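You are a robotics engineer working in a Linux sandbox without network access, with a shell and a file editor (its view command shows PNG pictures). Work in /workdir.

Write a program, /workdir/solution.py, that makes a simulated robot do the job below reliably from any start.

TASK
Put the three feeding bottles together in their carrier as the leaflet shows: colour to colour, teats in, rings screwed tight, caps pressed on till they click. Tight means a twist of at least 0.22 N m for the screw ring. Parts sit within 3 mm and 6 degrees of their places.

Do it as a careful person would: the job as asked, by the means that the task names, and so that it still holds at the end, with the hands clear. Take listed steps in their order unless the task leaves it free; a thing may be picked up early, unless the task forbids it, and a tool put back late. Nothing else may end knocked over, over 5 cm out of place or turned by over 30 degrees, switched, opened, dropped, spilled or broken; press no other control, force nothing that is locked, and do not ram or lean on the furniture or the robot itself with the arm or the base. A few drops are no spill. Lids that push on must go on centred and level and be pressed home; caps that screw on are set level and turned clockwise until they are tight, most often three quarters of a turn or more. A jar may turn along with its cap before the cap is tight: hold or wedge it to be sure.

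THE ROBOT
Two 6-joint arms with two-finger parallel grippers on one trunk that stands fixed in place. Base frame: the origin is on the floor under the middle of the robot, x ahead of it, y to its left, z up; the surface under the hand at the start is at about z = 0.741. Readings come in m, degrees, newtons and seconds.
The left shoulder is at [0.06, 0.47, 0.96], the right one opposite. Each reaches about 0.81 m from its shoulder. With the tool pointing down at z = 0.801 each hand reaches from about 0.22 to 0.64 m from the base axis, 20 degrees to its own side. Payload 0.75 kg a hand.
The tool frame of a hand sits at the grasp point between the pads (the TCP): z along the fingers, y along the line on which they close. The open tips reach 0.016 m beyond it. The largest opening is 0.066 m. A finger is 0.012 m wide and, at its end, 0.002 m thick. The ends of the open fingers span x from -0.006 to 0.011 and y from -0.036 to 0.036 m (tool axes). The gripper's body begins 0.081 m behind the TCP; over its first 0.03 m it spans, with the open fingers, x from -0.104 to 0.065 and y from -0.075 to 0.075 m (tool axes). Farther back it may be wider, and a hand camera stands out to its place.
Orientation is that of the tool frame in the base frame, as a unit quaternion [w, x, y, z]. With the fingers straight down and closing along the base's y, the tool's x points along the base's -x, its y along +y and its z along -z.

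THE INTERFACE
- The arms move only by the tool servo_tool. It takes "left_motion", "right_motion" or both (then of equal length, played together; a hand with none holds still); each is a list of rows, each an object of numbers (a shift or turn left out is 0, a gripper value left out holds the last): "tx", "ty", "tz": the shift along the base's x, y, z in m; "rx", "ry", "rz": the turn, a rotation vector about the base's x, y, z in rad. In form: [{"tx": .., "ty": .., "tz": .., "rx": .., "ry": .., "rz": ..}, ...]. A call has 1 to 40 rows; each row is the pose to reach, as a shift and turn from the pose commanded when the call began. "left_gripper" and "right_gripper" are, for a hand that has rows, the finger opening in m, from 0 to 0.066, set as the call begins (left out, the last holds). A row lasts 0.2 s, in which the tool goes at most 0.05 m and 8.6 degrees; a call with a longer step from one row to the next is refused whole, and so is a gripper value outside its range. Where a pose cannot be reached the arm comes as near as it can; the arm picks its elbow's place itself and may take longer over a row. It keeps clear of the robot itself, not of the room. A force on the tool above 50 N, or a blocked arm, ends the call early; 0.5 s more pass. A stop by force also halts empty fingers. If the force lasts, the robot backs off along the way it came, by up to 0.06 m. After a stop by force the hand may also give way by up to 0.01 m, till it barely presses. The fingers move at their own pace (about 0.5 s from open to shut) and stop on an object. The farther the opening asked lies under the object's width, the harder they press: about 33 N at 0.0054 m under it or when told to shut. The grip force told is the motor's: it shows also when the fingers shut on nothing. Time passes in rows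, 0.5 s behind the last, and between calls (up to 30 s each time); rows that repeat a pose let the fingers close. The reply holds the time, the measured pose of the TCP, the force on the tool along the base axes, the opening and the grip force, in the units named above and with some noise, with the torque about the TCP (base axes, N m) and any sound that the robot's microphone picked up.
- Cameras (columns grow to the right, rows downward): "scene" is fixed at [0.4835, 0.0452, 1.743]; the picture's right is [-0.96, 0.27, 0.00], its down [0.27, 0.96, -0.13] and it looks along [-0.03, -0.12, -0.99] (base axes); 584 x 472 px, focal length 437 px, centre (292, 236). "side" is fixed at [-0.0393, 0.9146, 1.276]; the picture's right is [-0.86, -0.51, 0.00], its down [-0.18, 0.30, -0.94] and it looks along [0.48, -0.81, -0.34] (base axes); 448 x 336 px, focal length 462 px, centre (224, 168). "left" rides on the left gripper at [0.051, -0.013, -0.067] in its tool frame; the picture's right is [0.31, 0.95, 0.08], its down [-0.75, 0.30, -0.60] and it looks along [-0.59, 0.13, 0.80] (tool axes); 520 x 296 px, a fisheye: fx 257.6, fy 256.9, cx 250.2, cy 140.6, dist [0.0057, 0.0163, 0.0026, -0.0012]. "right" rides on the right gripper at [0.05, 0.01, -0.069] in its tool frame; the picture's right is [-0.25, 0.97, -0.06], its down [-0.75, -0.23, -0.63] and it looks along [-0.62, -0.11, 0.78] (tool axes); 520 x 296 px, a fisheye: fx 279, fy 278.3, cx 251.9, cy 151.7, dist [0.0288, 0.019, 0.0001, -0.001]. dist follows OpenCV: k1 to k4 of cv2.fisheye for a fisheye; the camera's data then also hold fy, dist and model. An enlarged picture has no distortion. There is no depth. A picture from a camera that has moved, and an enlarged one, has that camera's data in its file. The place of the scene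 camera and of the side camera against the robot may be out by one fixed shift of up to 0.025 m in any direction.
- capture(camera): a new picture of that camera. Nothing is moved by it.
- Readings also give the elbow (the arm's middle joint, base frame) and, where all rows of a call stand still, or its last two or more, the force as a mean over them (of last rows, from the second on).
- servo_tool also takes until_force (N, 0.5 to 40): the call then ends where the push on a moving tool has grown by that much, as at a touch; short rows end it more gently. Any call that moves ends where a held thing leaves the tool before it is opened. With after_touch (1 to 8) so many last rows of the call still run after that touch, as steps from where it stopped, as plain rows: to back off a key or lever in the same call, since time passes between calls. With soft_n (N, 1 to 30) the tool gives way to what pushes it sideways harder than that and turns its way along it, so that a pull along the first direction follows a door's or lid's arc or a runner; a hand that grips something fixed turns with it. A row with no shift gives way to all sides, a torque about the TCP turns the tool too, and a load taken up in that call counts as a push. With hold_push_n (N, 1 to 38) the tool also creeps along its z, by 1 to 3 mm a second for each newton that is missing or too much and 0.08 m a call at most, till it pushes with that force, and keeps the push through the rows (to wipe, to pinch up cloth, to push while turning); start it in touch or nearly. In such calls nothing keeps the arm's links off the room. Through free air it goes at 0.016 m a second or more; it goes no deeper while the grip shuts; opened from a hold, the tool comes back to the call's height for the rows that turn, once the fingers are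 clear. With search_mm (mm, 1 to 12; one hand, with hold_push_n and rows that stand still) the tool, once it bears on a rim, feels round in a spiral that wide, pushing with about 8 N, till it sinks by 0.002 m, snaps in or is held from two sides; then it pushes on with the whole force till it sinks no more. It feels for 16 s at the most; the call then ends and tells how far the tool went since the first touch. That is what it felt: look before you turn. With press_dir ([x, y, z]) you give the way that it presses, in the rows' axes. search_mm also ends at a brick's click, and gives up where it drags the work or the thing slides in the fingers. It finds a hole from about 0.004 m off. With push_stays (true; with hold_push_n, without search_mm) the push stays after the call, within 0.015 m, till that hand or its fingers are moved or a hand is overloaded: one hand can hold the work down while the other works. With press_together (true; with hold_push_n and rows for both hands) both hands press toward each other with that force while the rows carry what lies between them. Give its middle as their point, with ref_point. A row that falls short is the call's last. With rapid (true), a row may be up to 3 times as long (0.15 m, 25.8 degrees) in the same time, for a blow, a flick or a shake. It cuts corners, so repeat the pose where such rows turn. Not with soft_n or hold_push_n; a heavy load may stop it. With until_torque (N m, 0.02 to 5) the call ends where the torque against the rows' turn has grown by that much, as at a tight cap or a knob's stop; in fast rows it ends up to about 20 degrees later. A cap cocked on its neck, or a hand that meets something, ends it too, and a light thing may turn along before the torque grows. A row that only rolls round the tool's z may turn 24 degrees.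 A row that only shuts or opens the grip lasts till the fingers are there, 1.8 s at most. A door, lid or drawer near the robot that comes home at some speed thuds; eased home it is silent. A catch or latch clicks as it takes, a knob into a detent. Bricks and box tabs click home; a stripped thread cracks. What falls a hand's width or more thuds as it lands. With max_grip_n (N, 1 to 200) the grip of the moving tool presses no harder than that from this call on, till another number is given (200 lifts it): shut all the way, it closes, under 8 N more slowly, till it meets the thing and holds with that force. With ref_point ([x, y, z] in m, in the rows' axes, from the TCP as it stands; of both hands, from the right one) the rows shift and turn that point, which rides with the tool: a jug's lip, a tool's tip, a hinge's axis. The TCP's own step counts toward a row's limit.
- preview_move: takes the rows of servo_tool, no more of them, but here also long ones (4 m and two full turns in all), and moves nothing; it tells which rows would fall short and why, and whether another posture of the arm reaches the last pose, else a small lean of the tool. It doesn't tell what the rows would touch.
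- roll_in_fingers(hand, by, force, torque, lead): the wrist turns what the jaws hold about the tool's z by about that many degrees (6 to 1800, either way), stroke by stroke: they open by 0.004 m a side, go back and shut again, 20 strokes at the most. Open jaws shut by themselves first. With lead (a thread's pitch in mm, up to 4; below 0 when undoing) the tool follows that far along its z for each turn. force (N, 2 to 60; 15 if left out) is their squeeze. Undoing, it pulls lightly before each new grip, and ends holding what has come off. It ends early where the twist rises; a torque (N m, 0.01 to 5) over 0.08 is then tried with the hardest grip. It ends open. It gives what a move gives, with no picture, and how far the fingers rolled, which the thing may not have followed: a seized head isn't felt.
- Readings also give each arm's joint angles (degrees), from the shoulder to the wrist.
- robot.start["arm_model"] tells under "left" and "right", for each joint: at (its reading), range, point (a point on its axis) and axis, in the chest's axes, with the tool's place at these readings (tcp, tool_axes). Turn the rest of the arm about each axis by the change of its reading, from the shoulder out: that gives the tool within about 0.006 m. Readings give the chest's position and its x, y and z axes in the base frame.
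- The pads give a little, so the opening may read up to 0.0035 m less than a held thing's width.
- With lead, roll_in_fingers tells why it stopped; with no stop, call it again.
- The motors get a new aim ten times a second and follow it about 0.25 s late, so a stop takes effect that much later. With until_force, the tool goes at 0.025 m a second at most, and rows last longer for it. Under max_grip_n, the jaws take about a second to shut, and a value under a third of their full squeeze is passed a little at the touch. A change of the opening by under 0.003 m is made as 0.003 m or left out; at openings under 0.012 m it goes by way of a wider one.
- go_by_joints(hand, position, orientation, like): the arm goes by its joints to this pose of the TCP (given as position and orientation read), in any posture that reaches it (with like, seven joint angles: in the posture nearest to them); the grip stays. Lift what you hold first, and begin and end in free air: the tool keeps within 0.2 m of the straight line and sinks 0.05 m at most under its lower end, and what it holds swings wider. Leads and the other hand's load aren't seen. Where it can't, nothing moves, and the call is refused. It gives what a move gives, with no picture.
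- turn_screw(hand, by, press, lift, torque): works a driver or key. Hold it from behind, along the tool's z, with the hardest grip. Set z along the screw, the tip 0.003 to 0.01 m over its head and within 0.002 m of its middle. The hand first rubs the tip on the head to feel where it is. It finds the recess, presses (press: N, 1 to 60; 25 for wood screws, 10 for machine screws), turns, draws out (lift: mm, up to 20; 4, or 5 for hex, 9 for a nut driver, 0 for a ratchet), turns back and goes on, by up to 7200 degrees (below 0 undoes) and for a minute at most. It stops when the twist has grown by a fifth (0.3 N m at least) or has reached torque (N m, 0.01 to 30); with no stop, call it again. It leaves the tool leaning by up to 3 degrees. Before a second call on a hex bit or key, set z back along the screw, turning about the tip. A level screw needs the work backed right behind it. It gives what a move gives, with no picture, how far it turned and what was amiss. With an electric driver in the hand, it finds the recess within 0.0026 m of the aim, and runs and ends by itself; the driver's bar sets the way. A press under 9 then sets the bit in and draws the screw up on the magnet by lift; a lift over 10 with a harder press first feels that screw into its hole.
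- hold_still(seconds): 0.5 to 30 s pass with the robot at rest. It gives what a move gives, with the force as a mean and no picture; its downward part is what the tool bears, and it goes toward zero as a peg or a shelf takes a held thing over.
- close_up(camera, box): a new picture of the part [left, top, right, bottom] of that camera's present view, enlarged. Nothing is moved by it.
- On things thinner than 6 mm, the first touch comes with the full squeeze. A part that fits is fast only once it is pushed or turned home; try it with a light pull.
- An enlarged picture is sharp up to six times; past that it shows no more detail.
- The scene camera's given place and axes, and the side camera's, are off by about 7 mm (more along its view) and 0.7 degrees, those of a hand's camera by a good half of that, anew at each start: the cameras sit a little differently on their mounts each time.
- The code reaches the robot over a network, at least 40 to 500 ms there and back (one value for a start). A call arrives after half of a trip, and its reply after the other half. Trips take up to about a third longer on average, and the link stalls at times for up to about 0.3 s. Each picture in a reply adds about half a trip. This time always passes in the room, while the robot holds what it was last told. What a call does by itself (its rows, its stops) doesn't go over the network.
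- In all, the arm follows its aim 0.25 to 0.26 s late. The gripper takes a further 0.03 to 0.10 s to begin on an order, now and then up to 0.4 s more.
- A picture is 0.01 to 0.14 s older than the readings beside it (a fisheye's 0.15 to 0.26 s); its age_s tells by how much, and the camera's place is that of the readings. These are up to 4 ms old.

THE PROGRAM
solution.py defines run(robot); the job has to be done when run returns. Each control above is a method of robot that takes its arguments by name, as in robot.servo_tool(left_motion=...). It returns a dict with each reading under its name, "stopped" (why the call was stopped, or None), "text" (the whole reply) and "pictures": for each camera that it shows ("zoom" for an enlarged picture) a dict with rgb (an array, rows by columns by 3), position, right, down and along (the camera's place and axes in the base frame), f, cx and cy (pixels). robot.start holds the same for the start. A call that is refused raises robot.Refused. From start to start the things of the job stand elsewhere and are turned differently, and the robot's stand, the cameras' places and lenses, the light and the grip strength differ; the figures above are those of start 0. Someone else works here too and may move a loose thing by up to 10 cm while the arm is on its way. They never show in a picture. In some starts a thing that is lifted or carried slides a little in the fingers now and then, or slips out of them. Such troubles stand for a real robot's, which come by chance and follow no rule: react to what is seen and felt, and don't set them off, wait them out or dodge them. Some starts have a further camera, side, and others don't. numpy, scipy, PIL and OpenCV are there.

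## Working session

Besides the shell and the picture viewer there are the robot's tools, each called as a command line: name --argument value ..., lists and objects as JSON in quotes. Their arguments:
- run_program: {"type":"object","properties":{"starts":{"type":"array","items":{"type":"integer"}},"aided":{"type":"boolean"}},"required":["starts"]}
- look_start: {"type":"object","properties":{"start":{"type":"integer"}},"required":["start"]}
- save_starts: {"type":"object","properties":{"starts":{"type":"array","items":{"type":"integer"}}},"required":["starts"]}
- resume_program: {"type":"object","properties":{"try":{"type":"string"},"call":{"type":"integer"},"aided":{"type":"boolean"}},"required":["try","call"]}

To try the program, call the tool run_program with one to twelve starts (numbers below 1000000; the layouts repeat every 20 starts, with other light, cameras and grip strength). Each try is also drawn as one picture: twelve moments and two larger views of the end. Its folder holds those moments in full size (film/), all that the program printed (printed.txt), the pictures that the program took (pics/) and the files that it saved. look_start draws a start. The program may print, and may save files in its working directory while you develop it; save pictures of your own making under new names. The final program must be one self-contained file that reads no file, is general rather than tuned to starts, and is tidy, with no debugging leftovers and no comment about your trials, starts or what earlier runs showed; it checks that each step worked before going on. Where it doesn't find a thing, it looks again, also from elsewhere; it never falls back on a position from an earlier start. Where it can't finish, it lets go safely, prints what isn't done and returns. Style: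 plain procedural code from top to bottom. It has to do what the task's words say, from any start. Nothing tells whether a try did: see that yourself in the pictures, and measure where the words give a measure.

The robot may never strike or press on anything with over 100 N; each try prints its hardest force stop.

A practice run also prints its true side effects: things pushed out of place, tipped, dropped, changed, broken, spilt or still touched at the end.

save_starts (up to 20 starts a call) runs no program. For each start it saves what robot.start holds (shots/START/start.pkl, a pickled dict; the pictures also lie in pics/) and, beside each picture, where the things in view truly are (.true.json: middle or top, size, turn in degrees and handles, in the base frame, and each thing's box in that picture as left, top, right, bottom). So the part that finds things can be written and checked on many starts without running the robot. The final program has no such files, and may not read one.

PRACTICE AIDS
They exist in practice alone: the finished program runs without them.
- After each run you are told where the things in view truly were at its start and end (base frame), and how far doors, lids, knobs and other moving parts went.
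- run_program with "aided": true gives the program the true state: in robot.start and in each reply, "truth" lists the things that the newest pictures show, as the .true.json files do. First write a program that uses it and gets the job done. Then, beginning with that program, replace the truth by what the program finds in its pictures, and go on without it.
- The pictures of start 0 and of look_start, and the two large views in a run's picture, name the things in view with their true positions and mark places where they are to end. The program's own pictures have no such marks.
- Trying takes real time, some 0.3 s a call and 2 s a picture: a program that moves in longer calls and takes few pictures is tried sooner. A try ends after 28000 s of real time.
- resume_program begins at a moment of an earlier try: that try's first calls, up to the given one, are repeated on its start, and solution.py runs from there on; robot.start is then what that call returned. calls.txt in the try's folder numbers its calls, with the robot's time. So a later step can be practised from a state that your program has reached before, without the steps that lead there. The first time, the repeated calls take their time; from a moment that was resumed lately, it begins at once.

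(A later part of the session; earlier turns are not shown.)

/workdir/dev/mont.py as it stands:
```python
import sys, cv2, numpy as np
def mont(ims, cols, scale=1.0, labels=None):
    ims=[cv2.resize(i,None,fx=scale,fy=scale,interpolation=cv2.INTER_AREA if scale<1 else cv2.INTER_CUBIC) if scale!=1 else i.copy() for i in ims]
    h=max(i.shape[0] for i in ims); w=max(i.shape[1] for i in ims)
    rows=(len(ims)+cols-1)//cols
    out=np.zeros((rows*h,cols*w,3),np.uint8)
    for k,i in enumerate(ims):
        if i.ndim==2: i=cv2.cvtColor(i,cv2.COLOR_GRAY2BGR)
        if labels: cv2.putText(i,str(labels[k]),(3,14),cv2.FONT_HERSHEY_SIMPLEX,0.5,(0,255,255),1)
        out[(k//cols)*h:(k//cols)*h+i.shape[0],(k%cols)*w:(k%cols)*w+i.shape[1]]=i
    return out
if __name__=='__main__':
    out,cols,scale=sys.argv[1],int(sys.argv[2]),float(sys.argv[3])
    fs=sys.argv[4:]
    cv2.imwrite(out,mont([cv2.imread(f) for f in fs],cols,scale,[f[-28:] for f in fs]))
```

run_program --starts '[211,212,213,214,215,217,218,219,209,210]' --aided true

```text
start 211: the program ran to its end; ended at 389 s after 235 calls; force stops 0; side effects: none; picture: runs/030_start211/film.png
truly, at the start (base frame, m): bottle carrier middle [0.517, 0.031, 0.75], turned 100.0 degrees; feeding bottle middle [0.56, 0.354, 0.783], turned 167.0 degrees; bottle teat middle [0.459, 0.222, 0.756], turned -171.0 degrees; feeding bottle middle [0.419, 0.334, 0.783], turned 83.0 degrees; bottle teat middle [0.511, 0.271, 0.756], turned -32.0 degrees; feeding bottle middle [0.486, 0.338, 0.783], turned -16.0 degrees; bottle teat middle [0.609, 0.271, 0.756], turned 22.0 degrees; screw ring middle [0.504, -0.214, 0.746], turned 59.0 degrees; teat cap middle [0.656, -0.299, 0.754], turned 18.0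 degrees; screw ring middle [0.653, -0.19, 0.746], turned -179.0 degrees; teat cap middle [0.499, -0.296, 0.754], turned 1.0 degrees; screw ring middle [0.564, -0.186, 0.746], turned -56.0 degrees; teat cap middle [0.568, -0.282, 0.754], turned -161.0 degrees; ring drying tray middle [0.589, -0.238, 0.738], turned -89.0 degrees
truly, at the end (base frame, m): bottle carrier middle [0.298, 0.007, 0.75], turned 103.0 degrees; feeding bottle middle [0.562, 0.352, 0.783], turned 83.0 degrees; bottle teat middle [0.447, 0.28, 0.756], turned -174.0 degrees; feeding bottle middle [0.419, 0.334, 0.783], turned 83.0 degrees; bottle teat middle [0.512, 0.271, 0.756], turned -32.0 degrees; feeding bottle middle [0.486, 0.338, 0.783], turned -16.0 degrees; bottle teat middle [0.609, 0.271, 0.756], turned 22.0 degrees; screw ring middle [0.504, -0.214, 0.746], turned 59.0 degrees; teat cap middle [0.656, -0.299, 0.754], turned 18.0 degrees; screw ring middle [0.653, -0.19, 0.746], turned -179.0 degrees; teat cap middle [0.499, -0.296, 0.754], turned 1.0 degrees; screw ring middle [0.564, -0.186, 0.746], turned -56.0 degrees; teat cap middle [0.568, -0.282, 0.754], turned -161.0 degrees; bottle drying tray middle [0.508, 0.303, 0.738], turned -73.0 degrees
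Setback: the left arm was stopped: stopped in row 6 (left hand): the held thing left the tool; the commanded pose is now the measu
Setback: the pink bottle doesn't go down to its place
Setback: the pink bottle doesn't go down to its place
Setback: the pink bottle doesn't go down to its place
Not done: pink bottle, blue bottle, green bottle, pink teat, blue teat, green teat, pink ring, blue ring, green ring, pink cap, bl
cpu 24 s, calls 236

start 212: the program ran to its end; ended at 483 s after 265 calls; force stops 0; side effects: none; picture: runs/030_start212/film.png
truly, at the start (base frame, m): bottle carrier middle [0.508, 0.025, 0.752], turned 175.0 degrees; feeding bottle middle [0.573, 0.355, 0.784], turned 158.0 degrees; bottle teat middle [0.422, 0.221, 0.759], turned -142.0 degrees; feeding bottle middle [0.411, 0.335, 0.784], turned -49.0 degrees; bottle teat middle [0.488, 0.22, 0.759], turned 114.0 degrees; feeding bottle middle [0.503, 0.335, 0.784], turned 144.0 degrees; bottle teat middle [0.585, 0.261, 0.759], turned -87.0 degrees; screw ring middle [0.464, -0.17, 0.749], turned 174.0 degrees; teat cap middle [0.538, -0.275, 0.757], turned -84.0 degrees; screw ring middle [0.547, -0.186, 0.749], turned -14.0 degrees; teat cap middle [0.642, -0.293, 0.757], turned -174.0 degrees; screw ring middle [0.639, -0.166, 0.749], turned -158.0 degrees; teat cap middle [0.482, -0.257, 0.757], turned -82.0 degrees; ring drying tray middle [0.557, -0.23, 0.741], turned -88.0 degrees; bottle drying tray middle [0.505, 0.281, 0.741], turned -85.0 degrees
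truly, at the end (base frame, m): bottle carrier middle [0.323, 0.017, 0.752], turned 130.0 degrees; feeding bottle middle [0.576, 0.356, 0.784], turned 167.0 degrees; bottle teat middle [0.422, 0.221, 0.759], turned -142.0 degrees; feeding bottle middle [0.411, 0.335, 0.784], turned -49.0 degrees; bottle teat middle [0.488, 0.22, 0.759], turned 114.0 degrees; feeding bottle middle [0.503, 0.335, 0.784], turned 144.0 degrees; bottle teat middle [0.585, 0.261, 0.759], turned -87.0 degrees; screw ring middle [0.464, -0.17, 0.749], turned 174.0 degrees; teat cap middle [0.538, -0.275, 0.757], turned -84.0 degrees; screw ring middle [0.547, -0.186, 0.749], turned -14.0 degrees; teat cap middle [0.642, -0.293, 0.757], turned -174.0 degrees; screw ring middle [0.639, -0.166, 0.749], turned -158.0 degrees; teat cap middle [0.482, -0.257, 0.757], turned -82.0 degrees; bottle drying tray middle [0.505, 0.281, 0.741], turned -85.0 degrees
Setback: the pink bottle doesn't go down to its place
Setback: the pink bottle doesn't go down to its place
Setback: the pink bottle doesn't go down to its place
Setback: the pink bottle doesn't go down to its place
Not done: pink bottle, blue bottle, green bottle, pink teat, blue teat, green teat, pink ring, blue ring, green ring, pink cap, bl
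cpu 26 s, calls 266

start 213: the program crashed; ended at 393 s after 230 calls; force stops 0; side effects: none; picture: runs/030_start213/film.png
truly, at the start (base frame, m): bottle carrier middle [0.529, 0.072, 0.769], turned 107.0 degrees; feeding bottle middle [0.439, 0.385, 0.805], turned 134.0 degrees; bottle teat middle [0.363, 0.254, 0.776], turned 144.0 degrees; feeding bottle middle [0.521, 0.399, 0.805], turned 154.0 degrees; bottle teat middle [0.445, 0.294, 0.776], turned -73.0 degrees; feeding bottle middle [0.364, 0.361, 0.805], turned -102.0 degrees; bottle teat middle [0.52, 0.286, 0.776], turned 1.0 degrees; screw ring middle [0.485, -0.186, 0.765], turned 178.0 degrees; teat cap middle [0.678, -0.232, 0.774], turned 177.0 degrees; screw ring middle [0.665, -0.162, 0.765], turned 78.0 degrees; teat cap middle [0.498, -0.275, 0.774], turned -95.0 degrees; screw ring middle [0.576, -0.166, 0.765], turned -16.0 degrees; teat cap middle [0.599, -0.236, 0.774], turned 40.0 degrees; bottle drying tray middle [0.449, 0.324, 0.756], turned -79.0 degrees
truly, at the end (base frame, m): bottle carrier middle [0.352, 0.088, 0.769], turned 152.0 degrees; feeding bottle middle [0.424, 0.048, 0.81], turned 61.0 degrees; bottle teat middle [0.278, 0.126, 0.877], turned 115.0 degrees; feeding bottle middle [0.352, 0.087, 0.81], turned 152.0 degrees; bottle teat middle [0.424, 0.048, 0.877], turned -43.0 degrees; feeding bottle middle [0.278, 0.126, 0.81], turned -118.0 degrees; bottle teat middle [0.352, 0.087, 0.877], turned -41.0 degrees; screw ring middle [0.485, -0.186, 0.765], turned 178.0 degrees; teat cap middle [0.678, -0.232, 0.774], turned 177.0 degrees; screw ring middle [0.665, -0.162, 0.765], turned 78.0 degrees; teat cap middle [0.498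, -0.275, 0.774], turned -95.0 degrees; screw ring middle [0.576, -0.166, 0.765], turned -16.0 degrees; teat cap middle [0.599, -0.236, 0.774], turned 40.0 degrees; bottle drying tray middle [0.449, 0.324, 0.756], turned -79.0 degrees
cpu 22 s, calls 231
Traceback (most recent call last):
  File "solution.py", line 1691, in run
    _run(proxy)
    ~~~~^^^^^^^
  File "solution.py", line 1603, in run
    work(job)
    ~~~~^^^^^
  File "solution.py", line 1567, in work
    bring_carrier_near(job)
    ~~~~~~~~~~~~~~~~~~^^^^^
  File "solution.py", line 1400, in bring_carrier_near
    if work_cost(job, carrier.pose[None])[0] < 0.7 or cargo(job):
       ~~~~~~~~~^^^^^^^^^^^^^^^^^^^^^^^^^
  File "solution.py", line 1059, in work_cost
    bringers = [arm for arm in job.arms if any(nearest_arm(job, part) is arm for part in job.parts if not part.aboard)]
                                           ~~~^^^^^^^^^^^^^^^^^^^^^^^^^^^^^^^^^^^^^^^^^^^^^^^^^^^^^^^^^^^^^^^^^^^^^^^^
  File "solution.py", line 1059, in <genexpr>
    bringers = [arm for arm in job.arms if any(nearest_arm(job, part) is arm for part in job.parts if not part.aboard)]
                                               ~~~~~~~~~~~^^^^^^^^^^^
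  File "solution.py", line 1025, in nearest_arm
    return min(job.arms, key=lambda arm: norm((thing.pose[:3, 3] - arm.shoulder)[:2]))
  File "solution.py", line 1025, in <lambda>
    return min(job.arms, key=lambda arm: norm((thing.pose[:3, 3] - arm.shoulder)[:2]))
                                               ~~~~~~~~~~^^^^^^^
TypeError: 'NoneType' object is not subscriptable

start 214: the program ran to its end; ended at 999 s after 637 calls; force stops 0; side effects: none; picture: runs/030_start214/film.png
truly, at the start (base frame, m): bottle carrier middle [0.517, -0.069, 0.765], turned 153.0 degrees; feeding bottle middle [0.562, 0.187, 0.798], turned -118.0 degrees; bottle teat middle [0.452, 0.136, 0.772], turned 121.0 degrees; feeding bottle middle [0.474, 0.205, 0.798], turned 42.0 degrees; bottle teat middle [0.519, 0.1, 0.772], turned -20.0 degrees; feeding bottle middle [0.647, 0.157, 0.798], turned 146.0 degrees; bottle teat middle [0.615, 0.098, 0.772], turned 129.0 degrees; screw ring middle [0.443, -0.305, 0.762], turned -111.0 degrees; teat cap middle [0.439, -0.378, 0.77], turned -164.0 degrees; screw ring middle [0.522, -0.29, 0.762], turned -51.0 degrees; teat cap middle [0.535, -0.391, 0.77], turned -161.0 degrees; screw ring middle [0.593, -0.31, 0.762], turned 49.0 degrees; teat cap middle [0.598, -0.399, 0.77], turned -159.0 degrees; bottle drying tray middle [0.552, 0.149, 0.754], turned -103.0 degrees; ring drying tray middle [0.521, -0.339, 0.754], turned -91.0 degrees
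truly, at the end (base frame, m): bottle carrier middle [0.328, 0.016, 0.765], turned 121.0 degrees; feeding bottle middle [0.366, -0.049, 0.802], turned -149.0 degrees; bottle teat middle [0.289, 0.08, 0.863], turned 91.0 degrees; feeding bottle middle [0.328, 0.016, 0.802], turned 27.0 degrees; bottle teat middle [0.328, 0.017, 0.863], turned -52.0 degrees; feeding bottle middle [0.29, 0.08, 0.802], turned 118.0 degrees; bottle teat middle [0.366, -0.048, 0.863], turned 101.0 degrees; screw ring middle [0.366, -0.049, 0.85], turned -95.0 degrees; teat cap middle [0.377, -0.044, 0.874], turned -22.0 degrees; screw ring middle [0.328, 0.016, 0.85], turned 179.0 degrees; teat cap middle [0.535, -0.391, 0.77], turned -161.0 degrees; screw ring middle [0.29, 0.08, 0.85], turned -134.0 degrees; teat cap middle [0.598, -0.399, 0.77], turned -159.0 degrees; ring drying tray middle [0.521, -0.339, 0.754], turned -91.0 degrees
Setback: the pink cap doesn't go down to its place
Setback: the pink cap doesn't go down to its place
Setback: the pink cap doesn't go down to its place
Setback: the pink cap sits askew
Not done: pink cap, blue cap, green cap
cpu 33 s, calls 638

start 215: the program ran to its end; ended at 394 s after 258 calls; force stops 0; side effects: none; picture: runs/030_start215/film.png
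truly, at the start (base frame, m): bottle carrier middle [0.501, 0.082, 0.763], turned 80.0 degrees; feeding bottle middle [0.502, 0.387, 0.797], turned 164.0 degrees; bottle teat middle [0.412, 0.309, 0.77], turned -128.0 degrees; feeding bottle middle [0.404, 0.411, 0.797], turned -112.0 degrees; bottle teat middle [0.503, 0.284, 0.77], turned -97.0 degrees; feeding bottle middle [0.576, 0.387, 0.797], turned -121.0 degrees; bottle teat middle [0.559, 0.312, 0.77], turned 136.0 degrees; screw ring middle [0.672, -0.159, 0.76], turned 8.0 degrees; teat cap middle [0.495, -0.208, 0.768], turned -37.0 degrees; screw ring middle [0.529, -0.096, 0.76], turned 79.0 degrees; teat cap middle [0.587, -0.19, 0.768], turned 78.0 degrees; screw ring middle [0.616, -0.133, 0.76], turned -65.0 degrees; teat cap middle [0.671, -0.244, 0.768], turned -50.0 degrees; bottle drying tray middle [0.492, 0.349, 0.751], turned -86.0 degrees
truly, at the end (base frame, m): bottle carrier middle [0.308, -0.009, 0.763], turned 83.0 degrees; feeding bottle middle [0.504, 0.389, 0.797], turned 153.0 degrees; bottle teat middle [0.412, 0.309, 0.77], turned -128.0 degrees; feeding bottle middle [0.404, 0.411, 0.797], turned -112.0 degrees; bottle teat middle [0.503, 0.284, 0.77], turned -97.0 degrees; feeding bottle middle [0.576, 0.387, 0.797], turned -121.0 degrees; bottle teat middle [0.559, 0.312, 0.77], turned 136.0 degrees; screw ring middle [0.672, -0.159, 0.76], turned 8.0 degrees; teat cap middle [0.495, -0.208, 0.768], turned -37.0 degrees; screw ring middle [0.529, -0.096, 0.76], turned 79.0 degrees; teat cap middle [0.587, -0.19, 0.768], turned 78.0 degrees; screw ring middle [0.616, -0.133, 0.76], turned -65.0 degrees; teat cap middle [0.671, -0.244, 0.768], turned -50.0 degrees;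 bottle drying tray middle [0.492, 0.349, 0.751], turned -86.0 degrees
Setback: the pink bottle doesn't go down to its place
Setback: the pink bottle doesn't go down to its place
Setback: the pink bottle doesn't go down to its place
Setback: the pink bottle doesn't go down to its place
Not done: pink bottle, blue bottle, green bottle, pink teat, blue teat, green teat, pink ring, blue ring, green ring, pink cap, bl
cpu 25 s, calls 259

start 217: the program ran to its end; ended at 582 s after 247 calls; force stops 0; side effects: none; picture: runs/030_start217/film.png
truly, at the start (base frame, m): bottle carrier middle [0.562, -0.027, 0.767], turned 152.0 degrees; feeding bottle middle [0.615, 0.257, 0.801], turned 83.0 degrees; bottle teat middle [0.52, 0.192, 0.774], turned -128.0 degrees; feeding bottle middle [0.54, 0.261, 0.801], turned 24.0 degrees; bottle teat middle [0.585, 0.157, 0.774], turned 96.0 degrees; feeding bottle middle [0.706, 0.192, 0.801], turned -147.0 degrees; bottle teat middle [0.644, 0.122, 0.774], turned -67.0 degrees; screw ring middle [0.451, -0.268, 0.763], turned -154.0 degrees; teat cap middle [0.521, -0.347, 0.772], turned 157.0 degrees; screw ring middle [0.582, -0.258, 0.763], turned -36.0 degrees; teat cap middle [0.44, -0.381, 0.772], turned 71.0 degrees; screw ring middle [0.519, -0.261, 0.763], turned -44.0 degrees; teat cap middle [0.589, -0.359, 0.772], turned 160.0 degrees; ring drying tray middle [0.521, -0.308, 0.755], turned -87.0 degrees; hand towel middle [0.726, 0.807, 1.158], its own corners [[0.698, 0.642, 1.015], [0.766, 0.961, 1.015], [0.751, 0.973, 1.017], [0.691, 0.657, 1.017]], 9% lying open
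truly, at the end (base frame, m): bottle carrier middle [0.33, 0.015, 0.767], turned 123.0 degrees; feeding bottle middle [0.373, -0.05, 0.806], turned 32.0 degrees; bottle teat middle [0.52, 0.192, 0.774], turned -128.0 degrees; feeding bottle middle [0.329, 0.178, 0.775], turned -110.0 degrees; bottle teat middle [0.585, 0.157, 0.774], turned 96.0 degrees; feeding bottle middle [0.706, 0.192, 0.801], turned -147.0 degrees; bottle teat middle [0.644, 0.122, 0.774], turned -67.0 degrees; screw ring middle [0.451, -0.268, 0.763], turned -154.0 degrees; teat cap middle [0.521, -0.347, 0.772], turned 157.0 degrees; screw ring middle [0.582, -0.258, 0.763], turned -36.0 degrees; teat cap middle [0.44, -0.381, 0.772], turned 71.0 degrees; screw ring middle [0.519, -0.261, 0.763], turned -44.0 degrees; teat cap middle [0.589, -0.359, 0.772], turned 160.0 degrees; ring drying tray middle [0.521, -0.308, 0.755], turned -87.0 degrees
Setback: the left arm was stopped: stopped in row 8 (left hand): the held thing left the tool; the commanded pose is now the measu
Setback: the blue bottle is nowhere to be seen
Setback: the blue bottle is nowhere to be seen
Setback: the blue bottle is nowhere to be seen
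Not done: blue bottle, green bottle, pink teat, blue teat, green teat, pink ring, blue ring, green ring, pink cap, blue cap, green
cpu 85 s, calls 248

start 218: the program ran to its end; ended at 1148 s after 630 calls; force stops 0; side effects: feed tray b was pushed out of place; picture: runs/030_start218/film.png
truly, at the start (base frame, m): bottle carrier middle [0.544, 0.118, 0.764], turned -15.0 degrees; feeding bottle middle [0.513, 0.361, 0.799], turned 5.0 degrees; bottle teat middle [0.439, 0.272, 0.77], turned -173.0 degrees; feeding bottle middle [0.582, 0.388, 0.799], turned -94.0 degrees; bottle teat middle [0.524, 0.26, 0.77], turned -8.0 degrees; feeding bottle middle [0.427, 0.359, 0.799], turned 14.0 degrees; bottle teat middle [0.603, 0.318, 0.77], turned 11.0 degrees; screw ring middle [0.462, -0.148, 0.76], turned 174.0 degrees; teat cap middle [0.641, -0.205, 0.768], turned 75.0 degrees; screw ring middle [0.614, -0.109, 0.76], turned -37.0 degrees; teat cap middle [0.491, -0.254, 0.768], turned -156.0 degrees; screw ring middle [0.558, -0.14, 0.76], turned -102.0 degrees; teat cap middle [0.578, -0.234, 0.768], turned 45.0 degrees; bottle drying tray middle [0.528, 0.328, 0.751], turned -81.0 degrees; ring drying tray middle [0.561, -0.169, 0.751], turned -77.0 degrees
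truly, at the end (base frame, m): bottle carrier middle [0.222, 0.025, 0.764], turned -90.0 degrees; feeding bottle middle [0.223, 0.104, 0.803], turned -90.0 degrees; bottle teat middle [0.222, 0.104, 0.868], turned 142.0 degrees; feeding bottle middle [0.222, 0.025, 0.803], turned -179.0 degrees; bottle teat middle [0.223, 0.025, 0.868], turned -65.0 degrees; feeding bottle middle [0.222, -0.055, 0.803], turned 0.0 degrees; bottle teat middle [0.221, -0.054, 0.868], turned -55.0 degrees; screw ring middle [0.223, 0.104, 0.854], turned 95.0 degrees; teat cap middle [0.223, 0.104, 0.878], turned 136.0 degrees; screw ring middle [0.222, 0.025, 0.854], turned -101.0 degrees; teat cap middle [0.33, -0.117, 0.768], turned -28.0 degrees; screw ring middle [0.222, -0.055, 0.854], turned 180.0 degrees; teat cap middle [0.327, 0.037, 0.768], turned 169.0 degrees; ring drying tray middle [0.368, -0.028, 0.751], turned -4.0 degrees; bottle drying tray middle [0.527, 0.329, 0.751], turned -81.0 degrees
Setback: the blue cap has left the fingers
Setback: the blue cap doesn't go down to its place
Setback: the blue cap doesn't sit in the fingers as it should
Setback: the blue cap doesn't sit in the fingers as it should
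Not done: blue cap, green cap
cpu 38 s, calls 631

start 219: the program ran to its end; ended at 440 s after 277 calls; force stops 0; side effects: none; picture: runs/030_start219/film.png
truly, at the start (base frame, m): bottle carrier middle [0.54, 0.027, 0.755], turned 18.0 degrees; feeding bottle middle [0.557, 0.288, 0.79], turned -21.0 degrees; bottle teat middle [0.456, 0.182, 0.762], turned 169.0 degrees; feeding bottle middle [0.631, 0.262, 0.79], turned -125.0 degrees; bottle teat middle [0.525, 0.195, 0.762], turned 65.0 degrees; feeding bottle middle [0.471, 0.307, 0.79], turned -45.0 degrees; bottle teat middle [0.633, 0.192, 0.762], turned -168.0 degrees; screw ring middle [0.434, -0.21, 0.751], turned 140.0 degrees; teat cap middle [0.493, -0.3, 0.759], turned 110.0 degrees; screw ring middle [0.502, -0.225, 0.751], turned 131.0 degrees; teat cap middle [0.612, -0.302, 0.759], turned 59.0 degrees; screw ring middle [0.593, -0.198, 0.751], turned 125.0 degrees; teat cap middle [0.409, -0.306, 0.759], turned 89.0 degrees; bottle drying tray middle [0.547, 0.233, 0.742], turned -96.0 degrees; ring drying tray middle [0.518, -0.26, 0.742], turned -98.0 degrees
truly, at the end (base frame, m): bottle carrier middle [0.309, -0.012, 0.755], turned 72.0 degrees; feeding bottle middle [0.284, -0.089, 0.794], turned -108.0 degrees; bottle teat middle [0.457, 0.182, 0.762], turned 169.0 degrees; feeding bottle middle [0.309, -0.012, 0.794], turned 160.0 degrees; bottle teat middle [0.525, 0.195, 0.762], turned 65.0 degrees; feeding bottle middle [0.47, 0.307, 0.79], turned -49.0 degrees; bottle teat middle [0.633, 0.192, 0.762], turned -168.0 degrees; screw ring middle [0.434, -0.21, 0.751], turned 140.0 degrees; teat cap middle [0.493, -0.3, 0.759], turned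 110.0 degrees; screw ring middle [0.502, -0.225, 0.751], turned 131.0 degrees; teat cap middle [0.612, -0.302, 0.759], turned 59.0 degrees; screw ring middle [0.593, -0.198, 0.751], turned 125.0 degrees; teat cap middle [0.409, -0.306, 0.759], turned 89.0 degrees; ring drying tray middle [0.518, -0.26, 0.742], turned -98.0 degrees
Setback: the pink bottle isn't where it was
Setback: the blue bottle doesn't go down to its place
Setback: the blue bottle doesn't go down to its place
Setback: the green bottle doesn't go down to its place
Not done: green bottle, pink teat, blue teat, green teat, pink ring, blue ring, green ring, pink cap, blue cap, green cap
cpu 25 s, calls 278

start 209: the program ran to its end; ended at 581 s after 326 calls; force stops 0; side effects: feed pink is still touched; feed ring pink was dropped, not set down; picture: runs/030_start209/film.png
truly, at the start (base frame, m): bottle carrier middle [0.561, 0.066, 0.761], turned -122.0 degrees; feeding bottle middle [0.522, 0.383, 0.795], turned 50.0 degrees; bottle teat middle [0.441, 0.291, 0.768], turned 110.0 degrees; feeding bottle middle [0.458, 0.351, 0.795], turned -151.0 degrees; bottle teat middle [0.533, 0.285, 0.768], turned -176.0 degrees; feeding bottle middle [0.604, 0.355, 0.795], turned -69.0 degrees; bottle teat middle [0.622, 0.281, 0.768], turned 147.0 degrees; screw ring middle [0.637, -0.084, 0.758], turned 5.0 degrees; teat cap middle [0.491, -0.263, 0.766], turned 98.0 degrees; screw ring middle [0.54, -0.143, 0.758], turned 124.0 degrees; teat cap middle [0.557, -0.22, 0.766], turned -86.0 degrees; screw ring middle [0.464, -0.168, 0.758], turned 75.0 degrees; teat cap middle [0.66, -0.182, 0.766], turned 163.0 degrees; ring drying tray middle [0.558, -0.172, 0.75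], turned -76.0 degrees; bottle drying tray middle [0.53, 0.324, 0.75], turned -87.0 degrees
truly, at the end (base frame, m): bottle carrier middle [0.294, -0.008, 0.761], turned -107.0 degrees; feeding bottle middle [0.201, -0.076, 0.781], turned 48.0 degrees; bottle teat middle [0.273, -0.079, 0.86], turned 63.0 degrees; feeding bottle middle [0.295, -0.008, 0.798], turned 163.0 degrees; bottle teat middle [0.201, -0.01, 0.764], turned -161.0 degrees; feeding bottle middle [0.273, -0.079, 0.798], turned -107.0 degrees; bottle teat middle [0.295, -0.009, 0.86], turned 108.0 degrees; screw ring middle [0.201, -0.023, 0.768], turned 146.0 degrees; teat cap middle [0.506, -0.248, 0.766], turned 102.0 degrees; screw ring middle [0.608, -0.138, 0.758], turned 133.0 degrees; teat cap middle [0.575, -0.222, 0.766], turned -89.0 degrees; screw ring middle [0.487, -0.191, 0.758], turned 46.0 degrees; teat cap middle [0.693, -0.081, 0.767], turned -159.0 degrees
Setback: the pink teat isn't where it was
Setback: the carrier isn't where it was
Setback: the right arm was stopped: stopped in row 17 (right hand): the held thing left the tool; the commanded pose is now the me
Setback: the pink ring is nowhere to be seen
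Not done: pink ring, blue ring, green ring, pink cap, blue cap, green cap
cpu 36 s, calls 327

start 210: the program ran to its end; ended at 1199 s after 585 calls; force stops 0; side effects: none; picture: runs/030_start210/film.png
truly, at the start (base frame, m): bottle carrier middle [0.574, 0.055, 0.75], turned -114.0 degrees; feeding bottle middle [0.479, 0.374, 0.784], turned -44.0 degrees; bottle teat middle [0.465, 0.258, 0.757], turned -127.0 degrees; feeding bottle middle [0.63, 0.354, 0.784], turned 92.0 degrees; bottle teat middle [0.531, 0.277, 0.757], turned -15.0 degrees; feeding bottle middle [0.56, 0.371, 0.784], turned -136.0 degrees; bottle teat middle [0.616, 0.281, 0.757], turned 52.0 degrees; screw ring middle [0.634, -0.166, 0.747], turned 8.0 degrees; teat cap middle [0.543, -0.22, 0.755], turned 98.0 degrees; screw ring middle [0.531, -0.143, 0.747], turned 152.0 degrees; teat cap middle [0.468, -0.224, 0.755], turned -41.0 degrees; screw ring middle [0.463, -0.154, 0.747], turned -170.0 degrees; teat cap middle [0.634, -0.242, 0.755], turned 46.0 degrees; ring drying tray middle [0.549, -0.193, 0.738], turned -96.0 degrees; bottle drying tray middle [0.547, 0.324, 0.738], turned -91.0 degrees
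truly, at the end (base frame, m): bottle carrier middle [0.318, 0.019, 0.75], turned -70.0 degrees; feeding bottle middle [0.292, 0.091, 0.788], turned -72.0 degrees; bottle teat middle [0.319, 0.019, 0.851], turned -171.0 degrees; feeding bottle middle [0.318, 0.019, 0.788], turned 20.0 degrees; bottle teat middle [0.292, 0.092, 0.851], turned -56.0 degrees; feeding bottle middle [0.344, -0.054, 0.788], turned 109.0 degrees; bottle teat middle [0.344, -0.053, 0.851], turned 9.0 degrees; screw ring middle [0.292, 0.091, 0.837], turned 169.0 degrees; teat cap middle [0.292, 0.091, 0.86], turned 179.0 degrees; screw ring middle [0.318, 0.019, 0.837], turned -48.0 degrees; teat cap middle [0.318, 0.019, 0.86], turned 10.0 degrees; screw ring middle [0.344, -0.054, 0.837], turned -40.0 degrees; teat cap middle [0.344, -0.054, 0.86], turned 82.0 degrees
Setback: the carrier isn't where it was
Setback: the fingers don't get down round the blue ring
All three bottles are put together.
cpu 34 s, calls 586
```

```bash
cd /workdir && for s in 212 215; do grep -A34 -m1 'grasp left.*' runs/030_start$s/out.txt | grep -A16 -m1 'place cost' | cut -c1-150; echo; done
```

```text
   place cost 0.08 [-56.  43.  70. -12.  46.  32.]
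    #62 fit held bottle sup 0.68 share 0.61 d[-1.   0.  -0.8  0.  -1.8  0.3] E[-0.7  1.  -0.2] tilt 18/18 yaw -3
    #62 fit carrier sup 0.83 share 0.50 d[-0.8  0.1  0.   0.   0.   0.1] E[-0.9  0.5 -0.1] tilt 0/0 yaw -0
 (1.0 -0.1 11.5|3) (0.8 -0.0 6.5|2) (1.2 0.0 1.8|3) (0.2 -0.2 -0.3|2)
    #68 fit held bottle sup 0.75 share 0.61 d[-0.  -0.   0.1 -0.  -0.2  0.2] E[ 0.2  1.9 -0.2] tilt 0/0 yaw -5
 (0.2 -0.4 18.7|2) (-0.1 0.1 13.2|2) (-0.2 0.2 7.9|3) (0.6 -0.7 4.2|6) (1.0 -1.6 3.3|9) (1.8 -4.3 3.2|13)
 (1.7 -3.8 23.2|7) (2.5 -6.3 23.0|14) (2.5 -6.4 23.0|14)
    #77 fit held bottle sup 0.76 share 0.55 d[-0.2 -0.1 -0.2 -0.6  5.3  0.1] E[-0.4  1.6  0.1] tilt 3/3 yaw -5
      down [ 0.7 -1.  22.1] lean 3.3
   place cost 0.01 [-56.  41.  74. -15.  41.  35.]
    #80 fit held bottle sup 0.72 share 0.55 d[-0.5 -0.1  0.3  0.3 -0.6  0.1] E[-0.3  1.1  0.7] tilt 39/40 yaw 8
    #80 fit carrier sup 0.85 share 0.59 d[0.  0.1 0.  0.  0.  0.2] E[-0.9  0.4 -0.1] tilt 0/0 yaw -0
 (-1.8 3.0 19.1|2) (-0.6 1.4 14.9|2) (-0.7 1.4 8.5|1) (0.2 0.4 4.9|1) (1.8 -1.3 1.3|3) (0.8 -0.1 -1.8|2)
    #87 fit held bottle sup 0.67 share 0.57 d[-0.8  0.1 -0.3 -0.2 -0.6  0.2] E[ 0.   1.9 -0. ] tilt 0/0 yaw -9
 (0.7 -0.3 16.9|2) (0.9 -0.2 14.9|3) (0.8 0.0 9.7|2) (0.1 1.4 5.2|2) (0.4 0.3 4.2|6)
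    #92 fit held bottle sup 0.68 share 0.55 d[-0.  -0.   0.  -0.   0.5  0.2] E[-0.5  2.1  0.3] tilt 0/0 yaw -9
      down [ 0.7 -0.8 23.2] lean 0.2

   place cost 0.06 [-68.  41.  70.   1.  44.   3.]
    #62 fit held bottle sup 0.77 share 0.54 d[ 0.3 -0.1 -0.2 -0.5 -0.3 -0.1] E[-0.4  0.2  2.2] tilt 39/39 yaw 19
    #62 fit carrier sup 0.81 share 0.69 d[-1.   0.5  0.   0.   0.  -0. ] E[-0.5 -1.6  0. ] tilt 0/0 yaw -0
 (0.2 2.7 21.9|3) (0.8 1.6 17.1|3) (1.4 0.8 13.1|2) (0.6 0.7 7.7|3) (0.9 0.1 3.2|2) (-0.2 -0.2 -0.2|2)
    #69 fit held bottle sup 0.76 share 0.54 d[ 0.3  0.1 -0.2  0.  -0.1 -0.1] E[-0.   0.2  1.9] tilt 1/1 yaw 6
 (0.1 -0.6 18.5|2) (-0.0 -0.2 13.4|1) (-0.3 0.4 7.9|2) (0.5 -0.6 7.1|8) (1.5 -2.3 6.6|10)
    #74 fit held bottle sup 0.73 share 0.52 d[-0.1  0.  -0.   0.2  2.2 -0.1] E[ 0.5 -0.4  2. ] tilt 3/2 yaw 6
      down [ 1.1 -0.3 25.7] lean 2.1
   place cost 0.01 [-68.  40.  73.   2.  41.   2.]
    #77 fit held bottle sup 0.75 share 0.51 d[-0.3 -0.1  0.2  0.1  0.3 -0.2] E[-0.3  0.1  1.7] tilt 41/41 yaw 20
    #77 fit carrier sup 0.81 share 0.71 d[ 0.7  0.1  0.   0.   0.  -0.1] E[-0.5 -0.9  0. ] tilt 0/0 yaw -0
 (-0.2 0.5 9.4|1) (0.5 -0.6 6.5|2) (0.4 0.2 1.7|2) (0.7 0.4 -0.0|2)
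    #83 fit held bottle sup 0.74 share 0.51 d[ 0.3  0.1 -0.2  0.1  0.  -0.1] E[-0.3  0.3  1.1] tilt 1/0 yaw 6
 (0.9 0.2 18.7|2) (0.8 0.1 13.6|2) (1.1 0.5 8.6|2) (0.8 -1.7 6.6|10) (0.9 -3.7 6.1|10)
    #88 fit held bottle sup 0.73 share 0.49 d[-0.1  0.   0.   0.3  2.7 -0.2] E[-0.2  0.1  1.5] tilt 2/2 yaw 6
      down [ 0.4  0.5 25.2] lean 1.7
   place cost 0.00 [-68.  38.  77.   2.  35.   1.]
```

```bash
cd /workdir && for f in runs/030*/out.txt; do echo $f; grep -B2 -A1 -E '^      gap (3|4)[0-9]' $f | grep -E 'fit (held )?bottle|off' | grep -B1 -A1 off | grep -v '^--' | paste - - - | grep bottle | sed -E 's/ +/ /g; s/share [0-9.]+//g; s/E\[[^]]*\]//g; s/F\[[^]]*\] T[-0-9.]+ g[0-9.]+//; s/fit //g; s/bottle //g' | cut -c1-200 | head -4; done
```

```text
runs/030_start209/out.txt
 #55 sup 0.82  d[-0.6 -0.6 0. 0. 0. 0.5]  tilt 0/0 yaw 1	 [57] off[-1.1 -0.7 -0.1 0. 0. -0.4] 	 #60 held sup 0.84  d[ 0.2 0. -0. 0.1 -0.2 -0. ]  tilt 0/0 yaw 1
 #84 sup 0.86  d[-0.2 -0.5 0. 0. 0. 0.6]  tilt 0/0 yaw 1	 [86] off[ 0.1 0.6 -0.6 -0. -0. 0.5] 	 #89 held sup 0.86  d[-0.1 -0. 0.2 0.1 0.1 -0.1]  tilt 0/0 yaw 0
 #113 sup 0.77  d[-1.2 -0.3 0. 0. 0. -0.2]  tilt 0/0 yaw 0	 [115] off[ 0.3 -0.1 0.7 -0.1 -0.2 -0.1] 	 #118 held sup 0.81  d[ 0.9 0.1 0. 0.1 -0. 0.1]  tilt 0/0 yaw -0
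runs/030_start210/out.txt
 #64 sup 0.85  d[ 1.1 0.2 0. 0. 0. -0.4]  tilt 0/0 yaw -2	 [66] off[ 0.4 -1.7 0.4 -0.1 0.1 -0. ] 	 #69 held sup 0.75  d[-0. -0. 0.4 -0.1 -0.2 0.1]  tilt 0/0 yaw -1
 #94 sup 0.88  d[ 0.7 -0.5 0. 0. 0. 0.1]  tilt 0/0 yaw 0	 [96] off[-0.2 -0.2 0.5 0.1 -0.2 -0.2] 	 #99 held sup 0.89  d[-0.5 0.2 1.1 0.2 -0.3 0. ]  tilt 1/1 yaw 0
 #123 sup 0.83  d[ 0.6 -0. 0. 0. 0. -1.4]  tilt 0/0 yaw 1	 [125] off[-0.5 0.2 -0.5 -0. 0.3 -0.4] 	 #128 held sup 0.84  d[-0.2 -0.3 0.4 -0.1 -0.5 -0. ]  tilt 0/1 yaw 1
runs/030_start211/out.txt
 #55 sup 0.71  d[-0.5 2.4 0. 0. 0. 2.3]  tilt 0/0 yaw 2	 [57] off[ 0.1 -0.4 0.3 -0.1 -0.1 -0.2] 	 #69 sup 0.66  d[-2.6 0.3 0. 0. 0. -1.8]  tilt 0/0 yaw -2
 [71] off[-0.9 1.2 -0.3 0.2 -0.2 -0.2] 	 #74 held sup 0.75  d[ 1.3 -0.2 -0.9 -0.7 0.5 0. ]  tilt 1/1 yaw -2	
runs/030_start212/out.txt
 #55 sup 0.82  d[-0.4 -0.5 0. 0. 0. -0.6]  tilt 0/0 yaw -0	 [57] off[ 0.7 -0.2 -0.5 0. -0.2 0.2] 	 #60 held sup 0.77  d[ 0.3 0.4 0.6 -0.2 -0.2 -0.1]  tilt 0/0 yaw -0
runs/030_start213/out.txt
 #68 sup 0.85  d[ 0.3 -0.3 0. 0. 0. 0.9]  tilt 0/0 yaw 1	 [70] off[-0.5 1. -1.5 -0.1 0.2 -0.2] 	 #73 held sup 0.82  d[ 0.1 -0.1 -0.1 0.1 -0.1 -0. ]  tilt 0/1 yaw 0
 #97 sup 0.77  d[ 0.1 -0.4 0. 0. 0. -0.3]  tilt 0/0 yaw 0	 [99] off[-0. -0. 0. 0. -0.1 0.2] 	 #102 held sup 0.84  d[-0. 0.1 -0.1 -0.1 -0.2 0. ]  tilt 0/0 yaw -0
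 #128 sup 0.84  d[ 0.4 0.1 0. 0. 0. -0.4]  tilt 0/0 yaw -1	 [130] off[-1.1 -2. -1.5 -0.1 0.3 -0.2] 	 #133 held sup 0.86  d[-0. 0.2 0.3 0.6 -0.1 0. ]  tilt 1/1 yaw -0
runs/030_start214/out.txt
 #55 sup 0.87  d[ 0.1 -0.2 0. 0. 0. 0.4]  tilt 0/0 yaw 1	 [57] off[-0.6 -0.6 -0.2 -0.4 -0. -0.1] 	 #60 held sup 0.79  d[ 0.8 0.5 0.2 0.2 -0.2 -0. ]  tilt 0/0 yaw 0
 #86 sup 0.87  d[ 0.4 -0. 0. 0. 0. 0.3]  tilt 0/0 yaw 1	 [88] off[ 0.5 0. -1. -0.1 -0.1 -0.3] 	 #91 held sup 0.90  d[-0.1 -0.1 0.3 0.1 -0.1 -0.1]  tilt 0/0 yaw 1
 #114 sup 0.62  d[-0.1 -0.2 0. 0. 0. 1.3]  tilt 0/0 yaw 1	 [116] off[ 1. 0.4 0.1 -0.2 -0.2 -0. ] 	 #119 held sup 0.77  d[ 1.1 0.1 0.4 -0.7 -0.2 0.1]  tilt 1/1 yaw 1
runs/030_start215/out.txt
 #55 sup 0.83  d[-0.5 0.3 0. 0. 0. 0.3]  tilt 0/0 yaw 0	 [57] off[ 1. -1.1 0.7 -0.1 -0.1 -0.2] 	 #60 held sup 0.86  d[ 0.3 0.2 0.1 -0.1 0.1 -0. ]  tilt 0/0 yaw 1
runs/030_start217/out.txt
 #55 sup 0.77  d[ 1.1 -0.7 0. 0. 0. 0.2]  tilt 0/0 yaw 0	 [57] off[-1.3 -0. 0.5 0.1 0.1 0.1] 	 #60 held sup 0.79  d[ 0.2 -0.1 0.4 0.2 -0.6 0. ]  tilt 1/0 yaw 0
 #83 sup 0.85  d[ 1. -0.1 0. 0. 0. -0. ]  tilt 0/0 yaw 0	 [85] off[-0.7 -1. -3.2 -0.1 0. -0.3] 	 #88 held sup 0.86  d[-0.4 0.2 0.3 0.1 -0.1 0. ]  tilt 0/0 yaw 0
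runs/030_start218/out.txt
 #55 sup 0.88  d[ 0.5 0.1 0. 0. 0. -0.3]  tilt 0/0 yaw 0	 [57] off[-0.9 1.4 -1.9 -0. -0.1 -0.3] 	 #60 held sup 0.90  d[-0.3 0. 0.2 0. 0.1 0. ]  tilt 0/0 yaw -0
 #86 sup 0.83  d[ 0.2 0.2 0. 0. 0. -0.3]  tilt 0/0 yaw -1	 [88] off[ 1.4 0.2 1.1 0.1 -0.2 0.2] 	 #91 held sup 0.83  d[ 0.8 0.1 0.2 -0.1 -0.3 0.1]  tilt 0/0 yaw -1
 #116 sup 0.86  d[0.3 0.5 0. 0. 0. 0.1]  tilt 0/0 yaw 1	 [118] off[-0.5 -0.4 -1.2 0.1 0.1 -0.3] 	 #121 held sup 0.90  d[ 0.4 -0.4 0.3 0.1 -0.1 0. ]  tilt 0/0 yaw -0
runs/030_start219/out.txt
 #65 sup 0.82  d[-0.2 0.2 0. 0. 0. 0.4]  tilt 0/0 yaw -0	 [67] off[ 0.1 -1.4 0.6 -0.2 -0.3 -0.3] 	 #70 held sup 0.76  d[ 0.7 0.2 0.2 0.2 -0.2 0. ]  tilt 1/0 yaw -0
 #93 sup 0.70  d[-0.4 -0. 0. 0. 0. 0.3]  tilt 0/0 yaw 0	 [95] off[-0.5 0.2 0.9 -0.1 0. 0. ] 	 #98 held sup 0.59  d[ 1.9 -0.3 0.5 -0.2 -0.3 -0. ]  tilt 1/1 yaw -0
 #220 sup 0.83  d[ 0.3 0.3 0. 0. 0. -0.3]  tilt 0/0 yaw 1	 [222] off[-1.3 -0.2 -0.3 -0.2 0.2 -0.3] 	 #225 held sup 0.78  d[-0.2 1.1 0.1 -0.1 0. -0. ]  tilt 0/0 yaw 1
```

```bash
cd /workdir && for s in 211 212 215 219 214 210; do echo -n "$s: "; grep 'held bottle' runs/030_start$s/out.txt | head -22| sed -E 's/.*#([0-9]+).*tilt ([0-9]+)\/[0-9]+ yaw (.*)/\1:\3(\2)/' | tr '\n' ' '; echo; done; python3 dev/mont.py v/a.png 3 1 runs/030_start212/f060.jpg runs/030_start212/f068.jpg runs/030_start212/f087.jpg runs/030_start215/f060.jpg runs/030_start215/f062.jpg runs/030_start215/f069.jpg
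```

```text
211: 74:-2(1) 76:-2(40) 82:-6(2) 86:-6(1) 89:-7(20) 94:-6(1) 98:-5(2) 101:-6(20) 106:-6(2) 110:-5(2) 119:-11(23) 121:-11(21) 127:-10(2) 131:-10(3) 134:-10(18) 140:-12(2) 143:-12(3) 146:-13(17) 154:-12(1) 159:-12(2) 168:-14(19) 170:-13(20) 
212: 60:-0(0) 62:-3(18) 68:-5(0) 77:-5(3) 80:8(39) 87:-9(0) 92:-9(0) 95:6(39) 100:-11(1) 106:-12(2) 115:-4(28) 117:3(40) 122:-12(1) 127:-11(1) 130:2(38) 136:-11(1) 141:-12(1) 144:3(39) 149:-11(1) 154:-11(2) 163:-2(31) 165:4(40) 
215: 60:1(0) 62:19(39) 69:6(1) 74:6(3) 77:20(41) 83:6(1) 88:6(2) 91:20(40) 98:10(1) 103:10(2) 112:16(29) 114:23(41) 119:9(1) 124:9(2) 127:23(40) 132:9(1) 137:9(2) 140:24(40) 145:9(1) 150:9(1) 159:19(34) 161:23(41) 
219: 70:-0(1) 72:-1(39) 72:8(39) 77:-1(0) 86:-1(0) 98:-0(1) 98:-1(1) 100:5(19) 105:6(1) 110:5(1) 113:5(19) 118:5(1) 123:5(0) 126:5(19) 131:5(0) 136:5(0) 145:4(25) 147:4(20) 152:5(0) 157:4(0) 160:4(19) 166:4(1) 
214: 60:0(0) 62:-0(1) 67:-0(0) 79:-0(1) 91:1(0) 93:-1(16) 99:0(0) 107:-0(1) 119:1(1) 121:10(40) 126:-0(1) 136:-0(2) 
210: 69:-1(0) 71:-16(40) 76:-1(0) 87:1(0) 99:0(1) 101:4(20) 107:0(2) 116:-0(1) 128:1(0) 130:1(20) 136:1(1) 145:1(1) 
```

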